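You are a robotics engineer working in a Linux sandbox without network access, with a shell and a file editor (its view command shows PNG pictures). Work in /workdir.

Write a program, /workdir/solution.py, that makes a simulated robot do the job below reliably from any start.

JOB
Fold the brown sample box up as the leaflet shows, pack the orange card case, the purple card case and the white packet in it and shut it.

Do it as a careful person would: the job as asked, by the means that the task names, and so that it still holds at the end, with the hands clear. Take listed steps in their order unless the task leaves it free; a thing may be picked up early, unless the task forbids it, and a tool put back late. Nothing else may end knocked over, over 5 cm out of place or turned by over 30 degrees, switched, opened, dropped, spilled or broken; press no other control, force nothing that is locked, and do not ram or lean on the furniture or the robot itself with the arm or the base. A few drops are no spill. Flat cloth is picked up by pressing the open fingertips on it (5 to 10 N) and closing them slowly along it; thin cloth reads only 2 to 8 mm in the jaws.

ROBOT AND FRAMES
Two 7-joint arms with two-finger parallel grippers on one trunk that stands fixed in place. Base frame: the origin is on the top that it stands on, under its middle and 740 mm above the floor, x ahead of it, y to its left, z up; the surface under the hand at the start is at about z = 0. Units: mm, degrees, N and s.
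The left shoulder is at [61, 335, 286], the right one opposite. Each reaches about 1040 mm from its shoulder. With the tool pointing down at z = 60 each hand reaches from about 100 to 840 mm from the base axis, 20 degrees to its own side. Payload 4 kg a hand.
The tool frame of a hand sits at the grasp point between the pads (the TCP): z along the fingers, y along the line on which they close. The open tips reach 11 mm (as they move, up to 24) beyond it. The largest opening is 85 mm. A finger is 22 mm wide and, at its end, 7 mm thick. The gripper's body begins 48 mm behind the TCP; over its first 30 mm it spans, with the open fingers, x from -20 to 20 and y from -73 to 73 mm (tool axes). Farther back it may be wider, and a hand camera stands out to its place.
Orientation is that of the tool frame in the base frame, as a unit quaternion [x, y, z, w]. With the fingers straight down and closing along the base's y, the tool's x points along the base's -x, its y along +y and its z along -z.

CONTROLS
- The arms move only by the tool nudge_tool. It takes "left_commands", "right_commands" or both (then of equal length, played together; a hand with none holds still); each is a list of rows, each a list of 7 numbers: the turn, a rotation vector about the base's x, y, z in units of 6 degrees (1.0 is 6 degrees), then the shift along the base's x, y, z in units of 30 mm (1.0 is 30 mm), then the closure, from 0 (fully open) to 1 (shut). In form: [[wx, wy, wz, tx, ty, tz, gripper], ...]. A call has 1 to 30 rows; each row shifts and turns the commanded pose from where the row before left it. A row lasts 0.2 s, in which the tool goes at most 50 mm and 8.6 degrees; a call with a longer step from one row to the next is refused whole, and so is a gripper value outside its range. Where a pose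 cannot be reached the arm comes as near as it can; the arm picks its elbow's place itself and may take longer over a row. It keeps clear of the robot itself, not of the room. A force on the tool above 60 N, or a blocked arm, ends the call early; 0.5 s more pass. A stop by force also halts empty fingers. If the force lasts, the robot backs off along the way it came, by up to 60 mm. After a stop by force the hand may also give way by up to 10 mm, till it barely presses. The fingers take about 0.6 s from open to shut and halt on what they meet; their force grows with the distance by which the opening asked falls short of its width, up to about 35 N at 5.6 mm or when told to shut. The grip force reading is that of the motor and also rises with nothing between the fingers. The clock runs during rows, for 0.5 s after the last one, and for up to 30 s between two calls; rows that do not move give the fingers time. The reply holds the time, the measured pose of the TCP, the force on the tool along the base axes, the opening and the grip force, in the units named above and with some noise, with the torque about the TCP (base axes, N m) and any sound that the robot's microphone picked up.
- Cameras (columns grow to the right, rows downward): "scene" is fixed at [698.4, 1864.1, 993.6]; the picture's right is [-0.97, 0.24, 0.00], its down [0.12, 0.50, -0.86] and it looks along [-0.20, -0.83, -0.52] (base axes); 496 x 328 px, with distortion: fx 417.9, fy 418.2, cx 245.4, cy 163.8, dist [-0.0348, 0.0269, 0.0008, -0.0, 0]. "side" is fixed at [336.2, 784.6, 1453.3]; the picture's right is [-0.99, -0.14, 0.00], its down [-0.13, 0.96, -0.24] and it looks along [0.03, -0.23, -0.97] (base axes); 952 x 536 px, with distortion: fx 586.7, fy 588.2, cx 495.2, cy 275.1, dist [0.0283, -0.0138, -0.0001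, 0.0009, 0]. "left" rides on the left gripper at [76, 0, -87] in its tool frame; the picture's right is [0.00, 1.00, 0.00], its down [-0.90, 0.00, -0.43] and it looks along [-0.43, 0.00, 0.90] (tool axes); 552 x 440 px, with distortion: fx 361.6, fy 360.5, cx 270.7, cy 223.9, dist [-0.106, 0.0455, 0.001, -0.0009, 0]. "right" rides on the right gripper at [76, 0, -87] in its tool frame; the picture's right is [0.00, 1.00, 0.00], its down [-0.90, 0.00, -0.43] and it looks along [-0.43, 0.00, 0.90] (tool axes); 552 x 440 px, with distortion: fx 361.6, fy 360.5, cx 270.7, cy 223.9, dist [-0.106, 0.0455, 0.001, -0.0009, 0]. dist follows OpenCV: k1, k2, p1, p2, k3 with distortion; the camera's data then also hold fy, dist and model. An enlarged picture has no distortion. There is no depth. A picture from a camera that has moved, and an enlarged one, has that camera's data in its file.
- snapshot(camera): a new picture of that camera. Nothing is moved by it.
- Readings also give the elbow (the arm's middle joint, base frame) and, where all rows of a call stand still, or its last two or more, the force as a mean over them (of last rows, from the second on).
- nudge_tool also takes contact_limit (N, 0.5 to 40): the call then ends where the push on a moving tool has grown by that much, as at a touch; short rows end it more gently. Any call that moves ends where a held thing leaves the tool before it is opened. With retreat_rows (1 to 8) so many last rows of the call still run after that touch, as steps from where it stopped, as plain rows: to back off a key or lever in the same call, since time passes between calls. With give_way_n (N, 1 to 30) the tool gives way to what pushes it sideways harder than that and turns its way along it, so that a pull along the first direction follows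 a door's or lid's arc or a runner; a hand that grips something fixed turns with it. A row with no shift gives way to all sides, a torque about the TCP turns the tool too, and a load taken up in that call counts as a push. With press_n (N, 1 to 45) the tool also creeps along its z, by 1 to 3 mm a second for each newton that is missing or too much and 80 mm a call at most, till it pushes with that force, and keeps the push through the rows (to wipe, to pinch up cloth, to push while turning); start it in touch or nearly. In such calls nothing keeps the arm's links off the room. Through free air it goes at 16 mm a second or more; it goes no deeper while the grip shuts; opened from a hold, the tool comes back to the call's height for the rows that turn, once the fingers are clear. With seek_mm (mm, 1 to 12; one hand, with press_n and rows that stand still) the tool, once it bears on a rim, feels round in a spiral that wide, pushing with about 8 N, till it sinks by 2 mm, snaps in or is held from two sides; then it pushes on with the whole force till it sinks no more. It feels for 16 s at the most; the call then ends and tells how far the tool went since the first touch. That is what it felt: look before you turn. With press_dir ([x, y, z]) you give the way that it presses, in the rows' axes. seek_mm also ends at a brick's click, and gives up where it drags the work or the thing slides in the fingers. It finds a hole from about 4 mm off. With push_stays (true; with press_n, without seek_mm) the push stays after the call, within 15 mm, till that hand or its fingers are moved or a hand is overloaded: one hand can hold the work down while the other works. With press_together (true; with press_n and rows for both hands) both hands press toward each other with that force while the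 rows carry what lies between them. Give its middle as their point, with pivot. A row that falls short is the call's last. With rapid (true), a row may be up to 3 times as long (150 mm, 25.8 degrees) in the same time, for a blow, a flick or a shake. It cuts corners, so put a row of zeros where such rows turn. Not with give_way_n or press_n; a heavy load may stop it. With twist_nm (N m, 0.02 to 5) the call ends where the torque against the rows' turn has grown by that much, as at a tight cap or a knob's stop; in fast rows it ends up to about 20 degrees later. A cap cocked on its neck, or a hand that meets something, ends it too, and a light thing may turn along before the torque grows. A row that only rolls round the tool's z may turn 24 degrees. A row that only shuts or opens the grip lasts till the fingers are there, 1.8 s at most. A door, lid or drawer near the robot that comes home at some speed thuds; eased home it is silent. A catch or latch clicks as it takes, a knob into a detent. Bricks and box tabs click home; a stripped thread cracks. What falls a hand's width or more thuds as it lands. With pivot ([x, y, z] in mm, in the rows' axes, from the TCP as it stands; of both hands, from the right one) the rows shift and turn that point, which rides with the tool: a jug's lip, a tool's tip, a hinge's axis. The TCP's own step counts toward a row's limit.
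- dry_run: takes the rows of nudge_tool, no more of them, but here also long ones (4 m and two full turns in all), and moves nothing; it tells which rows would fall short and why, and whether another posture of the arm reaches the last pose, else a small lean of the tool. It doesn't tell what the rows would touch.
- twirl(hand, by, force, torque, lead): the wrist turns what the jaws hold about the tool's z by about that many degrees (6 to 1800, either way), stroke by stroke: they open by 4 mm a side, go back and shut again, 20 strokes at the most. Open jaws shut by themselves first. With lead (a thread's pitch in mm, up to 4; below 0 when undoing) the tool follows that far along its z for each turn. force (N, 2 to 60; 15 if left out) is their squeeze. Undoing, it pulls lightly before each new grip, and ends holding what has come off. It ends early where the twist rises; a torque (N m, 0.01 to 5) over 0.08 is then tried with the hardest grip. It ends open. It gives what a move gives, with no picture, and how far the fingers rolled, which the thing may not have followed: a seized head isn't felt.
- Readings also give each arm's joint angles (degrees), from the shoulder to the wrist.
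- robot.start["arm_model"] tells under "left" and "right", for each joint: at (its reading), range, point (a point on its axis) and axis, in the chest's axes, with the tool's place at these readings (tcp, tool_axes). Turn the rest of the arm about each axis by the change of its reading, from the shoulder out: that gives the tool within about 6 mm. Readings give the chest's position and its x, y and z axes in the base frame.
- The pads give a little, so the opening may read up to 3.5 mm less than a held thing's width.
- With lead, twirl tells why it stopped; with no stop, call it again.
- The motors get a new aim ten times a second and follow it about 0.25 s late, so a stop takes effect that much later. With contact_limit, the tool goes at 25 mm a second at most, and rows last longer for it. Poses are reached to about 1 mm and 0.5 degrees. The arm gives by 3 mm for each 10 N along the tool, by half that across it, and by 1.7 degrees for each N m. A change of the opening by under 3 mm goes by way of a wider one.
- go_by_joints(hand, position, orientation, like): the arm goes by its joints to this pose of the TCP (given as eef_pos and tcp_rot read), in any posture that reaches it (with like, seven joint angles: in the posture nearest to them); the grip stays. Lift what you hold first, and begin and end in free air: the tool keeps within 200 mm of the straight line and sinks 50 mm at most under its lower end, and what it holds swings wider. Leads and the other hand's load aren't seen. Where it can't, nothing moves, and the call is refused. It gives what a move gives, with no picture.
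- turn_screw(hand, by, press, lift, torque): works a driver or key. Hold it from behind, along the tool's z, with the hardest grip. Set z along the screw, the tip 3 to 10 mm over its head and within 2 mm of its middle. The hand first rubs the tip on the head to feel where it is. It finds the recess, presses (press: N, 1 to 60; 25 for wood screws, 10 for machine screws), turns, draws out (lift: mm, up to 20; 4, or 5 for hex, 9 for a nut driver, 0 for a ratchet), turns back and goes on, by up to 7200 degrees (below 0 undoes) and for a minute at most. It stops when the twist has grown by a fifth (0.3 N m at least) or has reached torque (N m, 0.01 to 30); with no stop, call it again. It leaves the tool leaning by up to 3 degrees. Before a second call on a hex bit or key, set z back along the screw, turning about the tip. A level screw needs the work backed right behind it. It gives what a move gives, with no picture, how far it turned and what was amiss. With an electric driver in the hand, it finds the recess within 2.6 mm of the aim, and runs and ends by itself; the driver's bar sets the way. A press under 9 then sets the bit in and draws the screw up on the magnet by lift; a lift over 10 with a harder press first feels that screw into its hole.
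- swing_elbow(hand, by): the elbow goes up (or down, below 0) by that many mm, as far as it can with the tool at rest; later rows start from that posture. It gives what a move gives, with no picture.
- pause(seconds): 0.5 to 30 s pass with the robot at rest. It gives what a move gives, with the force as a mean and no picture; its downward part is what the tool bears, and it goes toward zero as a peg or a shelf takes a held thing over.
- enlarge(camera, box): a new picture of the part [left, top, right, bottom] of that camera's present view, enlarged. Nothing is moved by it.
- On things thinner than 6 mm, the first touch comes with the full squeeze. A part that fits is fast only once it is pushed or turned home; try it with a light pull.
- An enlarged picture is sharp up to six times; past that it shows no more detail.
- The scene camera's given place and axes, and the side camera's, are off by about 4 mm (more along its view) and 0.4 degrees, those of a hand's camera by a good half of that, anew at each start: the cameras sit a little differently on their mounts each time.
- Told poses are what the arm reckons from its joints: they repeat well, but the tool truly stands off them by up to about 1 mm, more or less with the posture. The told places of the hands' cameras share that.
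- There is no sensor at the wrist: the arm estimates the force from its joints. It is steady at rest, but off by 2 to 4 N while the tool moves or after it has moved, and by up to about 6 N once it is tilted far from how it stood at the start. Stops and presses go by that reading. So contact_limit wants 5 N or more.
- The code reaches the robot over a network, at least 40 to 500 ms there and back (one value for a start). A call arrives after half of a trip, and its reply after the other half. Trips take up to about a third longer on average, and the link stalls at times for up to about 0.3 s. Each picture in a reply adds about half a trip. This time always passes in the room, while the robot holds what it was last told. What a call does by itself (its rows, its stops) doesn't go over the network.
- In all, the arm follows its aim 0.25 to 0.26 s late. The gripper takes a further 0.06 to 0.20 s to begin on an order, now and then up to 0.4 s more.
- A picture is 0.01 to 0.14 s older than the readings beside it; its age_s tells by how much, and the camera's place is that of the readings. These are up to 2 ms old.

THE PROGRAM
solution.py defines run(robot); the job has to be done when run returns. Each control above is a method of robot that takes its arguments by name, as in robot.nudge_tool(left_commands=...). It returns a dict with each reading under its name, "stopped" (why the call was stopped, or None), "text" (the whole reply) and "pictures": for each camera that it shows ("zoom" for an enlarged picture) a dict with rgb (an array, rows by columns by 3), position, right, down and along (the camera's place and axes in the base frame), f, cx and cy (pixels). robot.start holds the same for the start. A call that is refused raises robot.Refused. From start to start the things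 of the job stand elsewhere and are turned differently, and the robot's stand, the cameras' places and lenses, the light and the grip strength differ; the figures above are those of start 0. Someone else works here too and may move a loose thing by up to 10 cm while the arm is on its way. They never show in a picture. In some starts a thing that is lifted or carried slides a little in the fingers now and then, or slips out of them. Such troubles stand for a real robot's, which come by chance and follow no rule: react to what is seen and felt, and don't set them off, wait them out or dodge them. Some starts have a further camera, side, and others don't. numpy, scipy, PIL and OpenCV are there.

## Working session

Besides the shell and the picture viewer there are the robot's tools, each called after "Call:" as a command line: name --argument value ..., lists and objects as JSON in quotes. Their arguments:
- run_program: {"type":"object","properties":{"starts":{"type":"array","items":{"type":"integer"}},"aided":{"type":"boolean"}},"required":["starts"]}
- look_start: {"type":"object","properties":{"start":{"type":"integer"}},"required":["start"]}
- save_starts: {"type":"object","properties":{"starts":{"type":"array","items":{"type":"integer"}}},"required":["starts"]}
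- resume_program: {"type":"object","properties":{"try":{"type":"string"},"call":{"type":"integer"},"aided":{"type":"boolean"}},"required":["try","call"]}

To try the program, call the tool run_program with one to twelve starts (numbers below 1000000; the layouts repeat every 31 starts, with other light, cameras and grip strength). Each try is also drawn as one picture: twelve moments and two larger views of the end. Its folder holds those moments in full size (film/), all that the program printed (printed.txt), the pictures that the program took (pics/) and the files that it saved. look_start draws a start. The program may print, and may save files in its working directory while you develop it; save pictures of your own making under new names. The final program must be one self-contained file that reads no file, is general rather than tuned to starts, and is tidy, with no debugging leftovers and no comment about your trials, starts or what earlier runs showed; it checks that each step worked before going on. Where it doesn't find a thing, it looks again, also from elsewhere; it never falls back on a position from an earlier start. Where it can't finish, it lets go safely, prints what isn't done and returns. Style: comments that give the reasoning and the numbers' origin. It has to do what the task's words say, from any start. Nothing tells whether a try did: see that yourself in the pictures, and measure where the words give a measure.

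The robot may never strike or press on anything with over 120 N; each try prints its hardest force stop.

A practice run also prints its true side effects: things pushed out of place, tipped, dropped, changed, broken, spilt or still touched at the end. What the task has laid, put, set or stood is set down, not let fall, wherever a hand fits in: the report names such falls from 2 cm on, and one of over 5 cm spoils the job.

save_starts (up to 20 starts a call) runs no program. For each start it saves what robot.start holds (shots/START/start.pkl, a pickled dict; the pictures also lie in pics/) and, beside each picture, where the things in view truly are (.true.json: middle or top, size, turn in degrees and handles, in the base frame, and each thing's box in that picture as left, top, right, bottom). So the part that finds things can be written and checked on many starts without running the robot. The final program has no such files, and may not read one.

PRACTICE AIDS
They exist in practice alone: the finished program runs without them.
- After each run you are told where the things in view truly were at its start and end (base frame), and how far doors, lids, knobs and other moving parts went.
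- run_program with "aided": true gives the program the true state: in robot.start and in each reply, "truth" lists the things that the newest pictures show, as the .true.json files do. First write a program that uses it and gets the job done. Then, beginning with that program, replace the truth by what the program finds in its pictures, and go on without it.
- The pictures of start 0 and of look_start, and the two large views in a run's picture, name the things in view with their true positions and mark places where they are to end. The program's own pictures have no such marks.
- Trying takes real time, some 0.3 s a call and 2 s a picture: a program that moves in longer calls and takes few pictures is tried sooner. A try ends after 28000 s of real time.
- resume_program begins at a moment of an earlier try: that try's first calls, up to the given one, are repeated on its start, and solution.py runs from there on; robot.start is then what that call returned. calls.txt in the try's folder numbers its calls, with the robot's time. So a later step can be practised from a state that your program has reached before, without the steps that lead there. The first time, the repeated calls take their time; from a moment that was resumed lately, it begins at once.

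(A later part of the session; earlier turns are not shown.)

```bash
cd /workdir && wc -l src/* dev/*.py && cat src/a_geometry.py src/b_box.py
```

```text
    93 src/a_geometry.py
   126 src/b_box.py
   160 src/c_arm.py
   201 src/d_hands.py
   170 src/e_plan.py
   296 src/f_strokes.py
   233 src/f_tmove.py
   310 src/g_work.py
    73 src/h_view.py
    87 src/i_room.py
    28 dev/cal.py
   143 dev/dev.py
    16 dev/e1.py
     4 dev/e10.py
     3 dev/e11.py
     9 dev/e12.py
     6 dev/e13.py
     4 dev/e14.py
    22 dev/e15.py
    41 dev/e16.py
    52 dev/e17.py
    14 dev/e18.py
    10 dev/e19.py
    18 dev/e2.py
    41 dev/e20.py
     9 dev/e21.py
     9 dev/e22.py
     7 dev/e23.py
    26 dev/e24.py
    23 dev/e25.py
     5 dev/e26.py
     7 dev/e27.py
    18 dev/e28.py
     5 dev/e29.py
    31 dev/e3.py
    13 dev/e30.py
    20 dev/e31.py
    24 dev/e32.py
    38 dev/e33.py
    37 dev/e34.py
    37 dev/e35.py
    16 dev/e36.py
    27 dev/e4.py
    14 dev/e5.py
    25 dev/e6.py
    15 dev/e7.py
    14 dev/e8.py
    16 dev/e9.py
     8 dev/f1.py
     8 dev/f2.py
    13 dev/g1.py
    27 dev/g2.py
    25 dev/g3.py
    26 dev/g4.py
     6 dev/g5.py
    11 dev/g6.py
     5 dev/g7.py
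   124 dev/lib.py
  2849 total
import functools
import itertools
import math

import cv2
import numpy as np
from scipy.spatial.transform import Rotation

X, Y, Z = np.eye(3)
HANDS = ("left", "right")
OTHER = {"left": "right", "right": "left"}


class Trouble(Exception):
    """A step could not be done; the text says which."""


# ---------------------------------------------------------------- geometry

def unit(v):
    v = np.asarray(v, float)
    return v / np.maximum(np.sqrt(dot(v, v)), 1e-9)[..., None]


def dot(a, b):
    return np.einsum("...i,...i->...", a, b)


def cos(degrees):
    return np.cos(np.radians(degrees))


def sin(degrees):
    return np.sin(np.radians(degrees))


def wrap(degrees):
    return (degrees + 180) % 360 - 180


def bearing(v):
    v = np.asarray(v, float)
    return np.degrees(np.arctan2(v[..., 1], v[..., 0]))


def level(degrees):
    """The level unit vector with this bearing."""
    degrees = np.asarray(degrees, float)
    return np.stack([cos(degrees), sin(degrees), np.zeros_like(degrees)], axis=-1)


def turn(vector):
    """The rotation matrix of a rotation vector in degrees."""
    return Rotation.from_rotvec(np.radians(vector)).as_matrix()


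def turn_vector(matrix):
    return np.degrees(Rotation.from_matrix(matrix).as_rotvec())


def downward(camera, lean=(0.0, 0.0, 0.0)):
    """Tool axes with the fingers down, the camera on the side with that bearing and
    the wrist leaning over by the level vector `lean` (degrees)."""
    x = level(camera)
    z = np.broadcast_to(-Z, x.shape)
    return turn(np.cross(Z, lean)) @ np.stack([x, np.cross(z, x), z], axis=-1)



def grid(xs, ys):
    """Points on the table's plane, x along the columns."""
    x, y = np.meshgrid(xs, ys)
    return np.stack([x, y, np.zeros_like(x)], axis=-1).astype(float)


def outside(points, solid):
    """How far points lie outside a convex solid, which is rows of outward normal and offset."""
    return functools.reduce(np.maximum, (points[..., :3] @ face[:3] - face[3] for face in solid))


class Frame:
    """The place and turn of a thing that lies level."""

    def __init__(self, x, y, yaw, z=0.0):
        self.origin = np.array([x, y, z], float)
        self.yaw = yaw
        self.axes = np.array([[cos(yaw), -sin(yaw), 0], [sin(yaw), cos(yaw), 0], Z])

    def point(self, local):
        return self.origin + np.asarray(local, float) @ self.axes.T

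    def local(self, point):
        return (np.asarray(point, float) - self.origin) @ self.axes

# ---------------------------------------------------------------- the box

# The box's own frame: origin on the table under the middle of the floor, x along its
# width, y toward the lid. All sizes are measured on pictures of the flat blank.
CARD = 3.0                       # thickness; the creases lie in its middle
HALF_X, HALF_Y = 121.5, 71.5     # floor, to its creases
WALL = 45.0                      # height of the walls
EAR_Y = 68.0                     # where the ears hinge on the sides
TOP, INNER = 7.0, 42.0           # wall top and inner wall, without the tabs
LID_X, LID = 117.0, 133.0        # half width and depth of the lid
FLAP = 37.0                      # lid flap and lid wings
FRONT_CREASE = -HALF_Y - WALL
LID_CREASE = HALF_Y + WALL
FLAP_CREASE = LID_CREASE + LID
SIDES = {"left": -1, "right": 1}
SLOTS = [[(s * 49, -66.8), (s * 85.6, -66.8), (s * 85.6, -62.3), (s * 49, -62.3)] for s in (-1, 1)]


def both_halves(half):
    return half + [(-x, y) for x, y in reversed(half)]


def make_panels():
    """name: (panel it hangs on, point of the crease, direction away from the crease, outline)"""
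    panels = {
        "floor": (None, (0, HALF_Y), -Y, both_halves([(122.5, -71.5), (122.5, 71.5)])),
        "front wall": ("floor", (0, -HALF_Y), -Y, both_halves([(122.5, -71.5), (122.5, -117)])),
        "wall top": ("front wall", (0, FRONT_CREASE), -Y, both_halves([(118.7, -116.5), (118.3, -123.5)])),
        "inner wall": ("wall top", (0, FRONT_CREASE - TOP), -Y, both_halves(
            [(118.3, -123.5), (116, -166), (84.6, -166), (82.7, -169), (52, -169), (49.6, -166)])),
        "back wall": ("floor", (0, HALF_Y), Y, both_halves([(122, 71.5), (122, 117.5)])),
        "lid": ("back wall", (0, LID_CREASE), Y, both_halves([(117.6, 116.5), (117.6, 250.5)])),
        "lid flap": ("lid", (0, FLAP_CREASE), Y, both_halves([(112, 249.5), (100.5, 286.7)])),
    }
    for side, s in SIDES.items():
        def mirrored(outline):
            return [(s * x, y) for x, y in outline]
        panels[side + " side"] = ("floor", (s * HALF_X, 0), s * X, mirrored(
            [(121.5, -68.8), (166.5, -68.8), (166.5, 68.8), (121.5, 68.8)]))
        panels[side + " front ear"] = (side + " side", (0, -EAR_Y), -Y, mirrored(
            [(124.8, -68), (164.7, -68), (164.7, -107), (155, -126.3), (124.8, -126.3)]))
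        panels[side + " back ear"] = (side + " side", (0, EAR_Y), Y, mirrored(
            [(124.8, 68), (164.7, 68), (164.7, 101.2), (154.8, 121), (124.8, 121)]))
        panels[side + " lid wing"] = ("lid", (s * LID_X, 0), s * X, mirrored(
            [(117, 123.6), (124.8, 125.1), (132.1, 130), (139.7, 138.4), (147.1, 150.3),
             (154.2, 164.3), (154.2, 229), (117, 243.5)]))
    return panels


PANELS = make_panels()


class Box(Frame):
    """Where the box lies and how far each crease is folded (degrees from flat)."""

    def __init__(self, x, y, yaw, folds=None):
        super().__init__(x, y, yaw)
        self.folds = {**dict.fromkeys(PANELS, 0.0), **(folds or {})}

    def at(self, x, y, yaw):
        return Box(x, y, yaw, self.folds)

    def folded(self, folds):
        return Box(*self.origin[:2], self.yaw, {**self.folds, **folds})

    def lid_down(self):
        """The box with its lid pinned to the table: the back wall's crease then tips the tray up."""
        bend = self.folds["back wall"] + self.folds["lid"]
        return self.folded({"floor": bend, "back wall": bend, "lid": 0.0})

    def placing(self, name):
        """Rotation and shift that take a panel from the flat blank to its place."""
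        parent, crease, away, _ = PANELS[name]
        axes, origin = self.placing(parent) if parent else (self.axes, self.origin)
        fold = turn(self.folds[name] * np.cross(away, Z))
        hinge = np.array([*crease, CARD / 2])
        return axes @ fold, origin + axes @ (hinge - fold @ hinge)

    def on_panel(self, name, flat, depth=CARD / 2):
        """Where points of the flat blank now are; depth 0 is the box's outer face."""
        axes, origin = self.placing(name)
        flat = np.asarray(flat, float)
        return origin + np.concatenate([flat, np.full((*flat.shape[:-1], 1), depth)], axis=-1) @ axes.T

    def outline(self, name, depth=CARD / 2):
        return self.on_panel(name, PANELS[name][3], depth)

    def cloud(self):
        """Points all over the card, to keep the hands off it."""
        return self.point(folded_points(tuple(self.folds.items())))


@functools.lru_cache(maxsize=500)
def folded_points(folds):
    box = Box(0, 0, 0, dict(folds))
    return np.vstack([box.on_panel(name, cover(panel[3])) for name, panel in PANELS.items()])


def cover(outline, spacing=24.0):
    """Points on the rim and the face of an outline, at most `spacing` apart."""
    corners = np.array(outline, float)
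    rim = [a + (b - a) * t for a, b in zip(corners, np.roll(corners, -1, axis=0))
           for t in np.linspace(0, 1, math.ceil(np.linalg.norm(b - a) / spacing), endpoint=False)]
    low, high = corners.min(0), corners.max(0)
    xs, ys = (np.linspace(a, b, math.ceil((b - a) / spacing) + 1)[1:-1] for a, b in zip(low, high))
    face = [(x, y) for x in xs for y in ys if cv2.pointPolygonTest(corners.astype(np.float32), (x, y), False) > 0]
    return np.array(rim + face)


# Width, length and height of what is packed.
SIZES = {"orange card case": (59, 99, 18), "purple card case": (59, 99, 18), "white packet": (44, 66, 20)}


class Item(Frame):
    """A thing to pack: origin under its middle, x along its width."""

    def __init__(self, name, x, y, yaw, z=0.0):
        super().__init__(x, y, yaw, z)
        self.name, self.size = name, np.array(SIZES[name], float)

    def balls(self):
        half = (self.size - self.size[2]) / 2
        spots = grid(np.linspace(-half[0], half[0], 3), np.linspace(-half[1], half[1], 5)).reshape(-1, 3)
        return as_balls(self.point(spots + self.size[2] / 2 * Z), 0.7 * self.size[2])
```

```bash
cd /workdir && cat src/c_arm.py src/d_hands.py
```

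```text
# ---------------------------------------------------------------- the arms and the room

# Link lengths and joint ranges follow robot.start["arm_model"].
SHOULDER = {"left": np.array([60.0, 330.0, 286.0]), "right": np.array([60.0, -330.0, 286.0])}
UPPER_ARM, FOREARM, WRIST = 420.8, 314.4, 309.5
FOLDED_REACH = 243.0             # shoulder to wrist with the elbow at its 145 degree limit
# N mm per radian, and mm per N for the tool itself: fitted to presses on the table in many postures.
JOINT_STIFFNESS = np.array([890e3] * 4 + [516e3] * 3)
GIVE_ALONG, GIVE_ACROSS = 0.28, 0.08
MOST_LEAD = 35.0                 # the robot counts as blocked when it is sent 40 mm beyond where it is
FULL_GAP = 85.0
TIP_X, TIP_Y = 11.0, 6.3         # half size of the two shut fingertips; one finger is TIP_Y thick

# The hand and the mast as balls (x, y, z, radius), fitted to their pictures.
HAND_BALLS = np.array([
    (0, 0, -85, 42), (0, 0, -130, 44), (0, 42, -65, 24), (0, -42, -65, 24),
    (80, 0, -98, 28), (-50, 0, -115, 18), (50, 0, -168, 36),
    (0, 0, -175, 44), (0, 0, -220, 46), (0, 0, -265, 48), (0, 0, -WRIST, 54)], float)
MAST_BALLS = np.array([(0, 0, 30, 45), (35, 0, 75, 32), (-70, 0, 65, 36)]
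                      + [(10 - 0.25 * z, 0, z, 26) for z in range(100, 1000, 45)], float)
# The links' balls as shares of wrist, elbow and shoulder, and the arms' columns. They are a little
# larger than the arms look, since the robot refuses to bring its own parts closer than that.
LINK_BALLS = np.array([(1 - t, t, 0, 53) for t in (0.2, 0.4, 0.6, 0.8)] + [(0, 1 - t, t, 60) for t in np.arange(6) / 6])
BASE_BALLS = np.array([(*SHOULDER[hand][:2], z, 62) for hand in HANDS for z in (40, 120, 200, 286)])
FEET = [(60, 330, 50), (60, -330, 50), (15, 0, 55), (-60, 0, 45)]      # of the arms and the mast
FINGERS, GRIPPER, ELBOW = 4, 11, 19     # an arm's balls run from the fingers by the gripper to the elbow


def tip_reach(gap):
    """How far the fingertips stand beyond the TCP: they swing on 57.5 mm links."""
    return math.sqrt(57.5 ** 2 - (gap / 2 - 5.7) ** 2) - 33.8


def tip_extent(axes, direction):
    """How far the shut fingertips' rim stands out from the tool's axis in a direction."""
    return TIP_X * np.abs(direction @ axes[:, 0]) + TIP_Y * np.abs(direction @ axes[:, 1])


def arm_posture(hand, tcp, axes, elbow=None):
    """For tool poses (n of them): the wrist, the elbow, and the slack to the joint limits in mm.
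    The elbow is taken at its highest place unless it is given."""
    shoulder, along = SHOULDER[hand], axes[:, :, 2]
    wrist = tcp - WRIST * along
    out = wrist - shoulder
    reach = np.sqrt(dot(out, out))
    if elbow is None:
        toward = out / reach[:, None]
        ahead = np.clip((UPPER_ARM ** 2 - FOREARM ** 2 + reach ** 2) / (2 * reach), -UPPER_ARM, UPPER_ARM)
        elbow = shoulder + ahead[:, None] * toward + np.sqrt(UPPER_ARM ** 2 - ahead ** 2)[:, None] * unit(Z - toward * toward[:, 2:])
    forearm = np.einsum("ni,nij->jn", unit(wrist - elbow), axes)
    bend, roll = np.degrees(np.arccos(np.clip(forearm[2], -1, 1))), bearing(forearm.T)
    # The wrist bends by 117 degrees at most. The elbow is thrown aside when the wrist is nearly
    # straight or right over the shoulder, and from about 150 degrees of roll on.
    return wrist, elbow, np.min([UPPER_ARM + FOREARM - reach, reach - FOLDED_REACH, np.hypot(out[:, 0], out[:, 1]) - 130,
                                 4 * (117 - bend), 4 * (bend - 22), 2 * (150 - np.abs(roll))], axis=0)


def hand_balls(tcp, axes, gap=0.0):
    """The hand as balls, for n tool poses."""
    fingers = [(0, s * y, tip_reach(gap) - back, radius) for s in (-1, 1) for y, back, radius in ((gap / 2, 14, 11), (gap * 0.37 + 20, 52, 18))]
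    return placed_balls(np.vstack([fingers, HAND_BALLS]), tcp, axes)


def placed_balls(local, tcp, axes):
    balls = np.repeat(local[None], len(tcp), axis=0)
    balls[..., :3] = tcp[:, None] + local[:, :3] @ axes.transpose(0, 2, 1)
    return balls


def arm_shape(hand, tcp, axes, gap=0.0, elbow=None):
    """The moving part of the arm as balls, and the slack to its joint limits."""
    tcp, axes = np.reshape(tcp, (-1, 3)), np.reshape(axes, (-1, 3, 3))
    wrist, elbow, slack = arm_posture(hand, tcp, axes, elbow)
    joints = np.stack(np.broadcast_arrays(wrist, elbow, SHOULDER[hand]), axis=1)
    links = np.repeat(LINK_BALLS[None], len(tcp), axis=0)
    links[..., :3] = LINK_BALLS[:, :3] @ joints
    return np.concatenate([hand_balls(tcp, axes, gap), links], axis=1), slack


class Chain:
    """An arm's joints. The robot takes the least joint motion for each row, so that the elbow
    drifts from its highest place; this rehearses where it goes."""

    def __init__(self, model, chest):
        self.points, self.axes = np.array(model["point"]) + chest, unit(model["axis"])
        self.readings, self.tcp = np.array(model["at"]), np.array(model["tcp"]) + chest

    def place(self, angles):
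        """The joints' points and axes, the TCP and the tool's turn from the model's posture."""
        rotation, shift, points, axes = np.eye(3), np.zeros(3), [], []
        for point, axis, joint in zip(self.points, self.axes, turn(self.axes * (angles - self.readings)[:, None])):
            points.append(rotation @ point + shift)
            axes.append(rotation @ axis)
            rotation, shift = rotation @ joint, shift + rotation @ (point - joint @ point)
        return np.array(points), np.array(axes), rotation @ self.tcp + shift, rotation

    def rehearse(self, angles, poses):
        """The joints' points and axes at each pose; the arm has the first pose at these angles."""
        angles = np.array(angles, float)
        _, _, first_tcp, first_turn = self.place(angles)
        postures = []
        for pose in poses:
            for _ in range(2):
                points, axes, tcp, rotation = self.place(angles)
                error = np.concatenate([(first_tcp + pose.tcp - poses[0].tcp - tcp) / 1000, np.radians(
                    turn_vector(pose.axes @ poses[0].axes.T @ first_turn @ rotation.T))])
                jacobian = np.vstack([np.cross(axes, tcp - points).T / 1000, axes.T])
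                angles = angles + np.degrees(jacobian.T @ np.linalg.solve(jacobian @ jacobian.T + 1e-4 * np.eye(6), error))
            postures.append((points, axes))
        return postures


def yielding(posture, pose):
    """How far beyond a contact the tool has to be sent to give it the pose's push."""
    levers = np.cross(posture[1], pose.tip - posture[0])
    along = pose.axes[:, 2]
    lead = (levers @ pose.push / JOINT_STIFFNESS) @ levers + GIVE_ACROSS * pose.push + (GIVE_ALONG - GIVE_ACROSS) * along * (along @ pose.push)
    return lead * MOST_LEAD / max(np.linalg.norm(lead), MOST_LEAD)


def strength(hand, tips, pushes):
    """A score like a clearance: 12 where the arm just gives these pushes within its lead, and 0
    where a tenth is missing. The give grows with the square of the distance from the shoulder."""
    force = np.maximum(np.linalg.norm(pushes, axis=-1), 1.0)
    furthest = 1000 * np.sqrt((MOST_LEAD / force - GIVE_ALONG) / 1.55)
    return 12 + (furthest - np.linalg.norm((tips - SHOULDER[hand])[:, :2], axis=1)) / 4


def gaps(balls, others):
    """For each of n sets of balls, the least gap to one set of other balls."""
    a, b = balls.astype(np.float32), others.reshape(-1, 4).astype(np.float32)
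    square = dot(a[..., :3], a[..., :3])[..., None] + dot(b[:, :3], b[:, :3]) - 2 * a[..., :3] @ b[:, :3].T
    return (np.min(np.sqrt(np.maximum(square, 0)) - b[:, 3], axis=-1) - a[..., 3]).min(axis=-1)


def as_balls(points, radius=0.0):
    return np.column_stack([points, np.full(len(points), radius)])


class Room:
    """The table's outline, and the convex solids that must not be touched."""

    def __init__(self, table=None, solids=()):
        self.table = table
        self.solids = list(solids)

    def gaps(self, balls):
        """For each of n arms, the least gap to the room, the mast and the columns."""
        least = np.min([gaps(balls, MAST_BALLS), gaps(balls[:, :ELBOW], BASE_BALLS),
                        np.min(balls[:, FINGERS:, 2] - balls[:, FINGERS:, 3], axis=1) + 20], axis=0)
        for solid in self.solids:
            least = np.minimum(least, np.min(outside(balls, solid) - balls[..., 3], axis=1))
        return least

    def floor_gaps(self, points, beneath=False):
        """How far points on the table are from what stands on it. With `beneath`, low ones may lie under the feet."""
        feet = [np.hypot(points[..., 0] - x, points[..., 1] - y) - radius + 1000 * (beneath & (points[..., 2] < CARD)) for x, y, radius in FEET]
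        return np.min(feet + [outside(points[..., :3] * (1, 1, 0), solid) for solid in self.solids], axis=0)


# ---------------------------------------------------------------- moving the hands

LEAST_APART = 0.0                # between the two arms' balls, which are a little oversize
NO_PUSH = np.zeros(3)


class Pose:
    """A place of the TCP, the tool's axes, the opening of the jaws and the force that the tips exert."""

    push = NO_PUSH

    def __init__(self, tcp, axes, gap=0.0, push=NO_PUSH):
        self.tcp, self.axes, self.gap, self.push = np.array(tcp, float), np.array(axes, float), float(gap), np.array(push, float)

    @classmethod
    def of_tip(cls, tip, axes, gap=0.0, push=NO_PUSH):
        return cls(tip - tip_reach(gap) * axes[:, 2], axes, gap, push)

    @property
    def tip(self):
        return self.tcp + tip_reach(self.gap) * self.axes[:, 2]

    def shifted(self, shift):
        return Pose(self.tcp + shift, self.axes, self.gap)

    def lifted_to(self, height):
        return self.shifted(max(0.0, height - self.tip[2]) * Z)

    def opened(self, gap):
        return Pose(self.tcp, self.axes, gap)

    def pushing(self, push):
        return Pose(self.tcp, self.axes, self.gap, push)

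    def placed(self, box):
        """This pose of the box's frame in the base frame."""
        return Pose(box.point(self.tcp), box.axes @ self.axes, self.gap, box.axes @ self.push)


def between(a, b, step=45.0, turning=8.0):
    """Poses that lead straight from a to b (b included), one for each row of 0.2 s."""
    spin = turn_vector(b.axes @ a.axes.T)
    length = np.linalg.norm(b.tcp - a.tcp) + 0.6 * np.linalg.norm(b.push - a.push)      # an arm gives by about 0.6 mm per N
    count = max(1, math.ceil(max(length / step, np.linalg.norm(spin) / turning) - 1e-6))
    return [Pose(a.tcp + (b.tcp - a.tcp) * t, turn(spin * t) @ a.axes, a.gap + (b.gap - a.gap) * t, a.push + (b.push - a.push) * t)
            for t in np.arange(1, count + 1) / count]


def shape_of(hand, poses, elbows=None):
    return arm_shape(hand, [p.tcp for p in poses], [p.axes for p in poses], max(p.gap for p in poses), elbows)


def to_polar(hand, pose):
    """Distance and bearing from the shoulder, height, camera's side and lean. Straight lines
    in these terms go round the arm's base and never roll the wrist through its limit."""
    up = -pose.axes[:, 2]
    lean = unit(up * (1, 1, 0)) * np.degrees(np.arccos(min(1.0, up[2])))
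    out = pose.tcp - SHOULDER[hand]
    camera = bearing((turn(np.cross(lean, Z)) @ pose.axes)[:, 0])
    return np.array([math.hypot(*out[:2]), bearing(out), pose.tcp[2], wrap(camera - bearing(out)), *lean[:2]])


def from_polar(hand, polar):
    polar = np.atleast_2d(polar)
    tcp = SHOULDER[hand] * (1, 1, 0) + polar[:, :1] * level(polar[:, 1]) + polar[:, 2:3] * Z
    return tcp, downward(polar[:, 1] + polar[:, 3], np.column_stack([polar[:, 4:], np.zeros(len(polar))]))


def polar_rows(a, b):
    """How many rows a straight line in polar terms takes."""
    d = b - a
    shift = math.hypot(d[0], math.radians(d[1]) * max(a[0], b[0]), d[2])
    return max(shift / 44, math.hypot(d[1] + d[3], d[4], d[5]) / 8.0, 1e-3)


class Hands:
    """Sends rows to the robot and keeps track of the commanded poses."""

    def __init__(self, robot):
        self.robot = robot
        self.reply = robot.start
        self.aim = {hand: self.measured(hand) for hand in HANDS}
        self.lead = dict.fromkeys(HANDS, NO_PUSH)       # how far beyond its aim a pushing hand is sent
        self.clicks = 0
        self.chains = {hand: Chain(robot.start["arm_model"][hand], np.array(robot.start["chest position"])) for hand in HANDS}

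    def measured(self, hand):
        return Pose(self.reply[hand + "_eef_pos"], Rotation.from_quat(self.reply[hand + "_tcp_rot"]).as_matrix(),
                    np.clip(self.reply[hand + "_finger_gap"], 0, FULL_GAP))

    def force(self, hand):
        return np.array(self.reply[hand + "_wrist_force"], float)

    def shape(self, hand):
        """The arm's balls as it stands."""
        pose = self.measured(hand)
        return arm_shape(hand, pose.tcp, pose.axes, pose.gap, np.array(self.reply[hand + "_elbow"], float))[0][0]

    def call(self, name, **arguments):
        reply = getattr(self.robot, name)(**arguments)
        if "left_eef_pos" in reply:
            self.reply = reply
        self.clicks += sum(line.count("click") for line in reply["text"].splitlines() if line.startswith("heard"))
        return reply

    def follow(self, hand, poses, **options):
        """Goes through the poses, a row for each, more where they lie far apart.
        Returns None, or the reason why the hand stopped or fell short."""
        leads = [NO_PUSH] * len(poses)
        if any(pose.push.any() for pose in poses):
            postures = self.chains[hand].rehearse(self.reply[hand + "_joint angles"], [self.aim[hand], *poses])[1:]
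            leads = list(map(yielding, postures, poses))
        path = [self.aim[hand].shifted(self.lead[hand])]
        for pose, lead in zip(poses, leads):
            path += between(path[-1], pose.shifted(lead), 49.0, 8.5)
        for first in range(0, len(path) - 1, 30):
            part = path[first:first + 31]
            rows = [[*map(float, turn_vector(b.axes @ a.axes.T) / 6), *map(float, (b.tcp - a.tcp) / 30),
                     float(np.clip(1 - b.gap / FULL_GAP, 0, 1))] for a, b in zip(part, part[1:])]
            reply = self.call("nudge_tool", **{hand + "_commands": rows}, **options)
            if reply["stopped"] or "out of reach" in reply["text"]:
                self.aim[hand] = part[-1]
                self.resume(hand)
                return reply["stopped"] or "out of reach"
        if poses:
            self.aim[hand], self.lead[hand] = poses[-1], leads[-1]
        return None

    def resume(self, hand):
        """After a stop the robot takes the measured pose as the commanded one."""
        self.aim[hand], self.lead[hand] = self.measured(hand).opened(self.aim[hand].gap), NO_PUSH

    def go(self, hand, pose, step=45.0, **options):
        return self.follow(hand, between(self.aim[hand], pose, step), **options)

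    def traverse(self, hand, poses, room):
        """Follows a route through free air. Routes are planned with the elbow at its highest, so it
        is swung back up wherever it would drift far, or toward the room or the other arm."""
        other, swung = self.shape(OTHER[hand]), False
        while poses:
            postures = self.chains[hand].rehearse(self.reply[hand + "_joint angles"], [self.aim[hand], *poses])[1:]
            elbows = np.array([points[3] for points, _ in postures])
            planned, _ = shape_of(hand, poses)
            real, _ = shape_of(hand, poses, elbows)
            drift = np.linalg.norm(elbows - planned[:, ELBOW, :3], axis=1)
            free = [np.minimum(room.gaps(balls), gaps(balls, other)) for balls in (real, planned)]
            risky = np.flatnonzero((drift > 150) | (free[0] < np.minimum(free[1] - 8, 25)))
            count = max(int(swung), risky[0] - 1) if len(risky) else len(poses)
            part, poses = poses[:count], poses[count:]
            stop = self.follow(hand, part + part[-1:])
            if stop:
                return stop
            if poses or drift[-1] > 45:
                self.call("swing_elbow", hand=hand, by=250)
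                swung = True
            # At rest in free air the reading is the truth; later rows are steps from it.
            self.aim[hand] = self.measured(hand).opened(self.aim[hand].gap)
        return None

    def route(self, hand, goal, room, cloud, then=(), other=None, load=None):
        """Poses that lead to the goal clear of the room, of the other arm and of the balls in
        `cloud`, or None. The other arm must also be clear of the poses that follow `then`.
        `load` are the balls of a held thing in the tool's frame.
        Tried are the direct way, ways over the top, and random detours."""
        other = self.shape(OTHER[hand]) if other is None else other
        if gaps(shape_of(hand, [goal, *then])[0], other).min() < LEAST_APART:
            return None
        start = self.aim[hand]
        gap = max(start.gap, goal.gap)
        a, b = to_polar(hand, start), to_polar(hand, goal)

        def freedom(polar):
            tcp, axes = from_polar(hand, polar)
            balls, slack = arm_shape(hand, tcp, axes, gap)
            if load is not None:
                held = placed_balls(load, tcp, axes)
                slack = np.min([slack, gaps(held, cloud), room.floor_gaps(held).min(axis=1) + np.maximum(tcp[:, 2] - 300, 0) - 20], axis=0)
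            return np.min([slack + 10, room.gaps(balls), gaps(balls, other),
                           gaps(balls[:, :GRIPPER], cloud)], axis=0)

        def raised(polar, height):
            return np.array([*polar[:2], max(polar[2], height), *polar[3:]])

        ways = [[a, b]] + [[a, raised(a, height), raised(b, height), b] for height in (60, 95, 130, 190, 260, 340, 420)]
        chance = np.random.default_rng(0)
        for _ in range(250):
            height = chance.uniform(110, 450)
            via = raised(a + (b - a) * chance.uniform(-0.1, 1.1, 6), height) + chance.normal(0, (90, 10, 0, 25, 5, 5))
            ways.append([a, raised(a, height * chance.uniform(0.3, 1)), via, raised(b, height * chance.uniform(0.3, 1)), b])
        # A hand that stands close to something must be able to leave, and to arrive.
        leaving, arriving = np.minimum(freedom([a, b]) - 3, 15.0)
        for way in sorted(ways, key=lambda way: sum(map(polar_rows, way, way[1:]))):
            polar = np.vstack([np.linspace(p, q, math.ceil(polar_rows(p, q)) + 1)[1:]
                               for p, q in zip(way, way[1:]) if np.any(p != q)] or [b])
            rows = np.arange(len(polar))
            needed = np.minimum(15.0, np.minimum(leaving + 2 * rows, arriving + 2 * rows[::-1]))
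            if np.all(freedom(polar) >= needed):
                return [Pose(tcp, axes, goal.gap) for tcp, axes in zip(*from_polar(hand, polar))]
        return None
```

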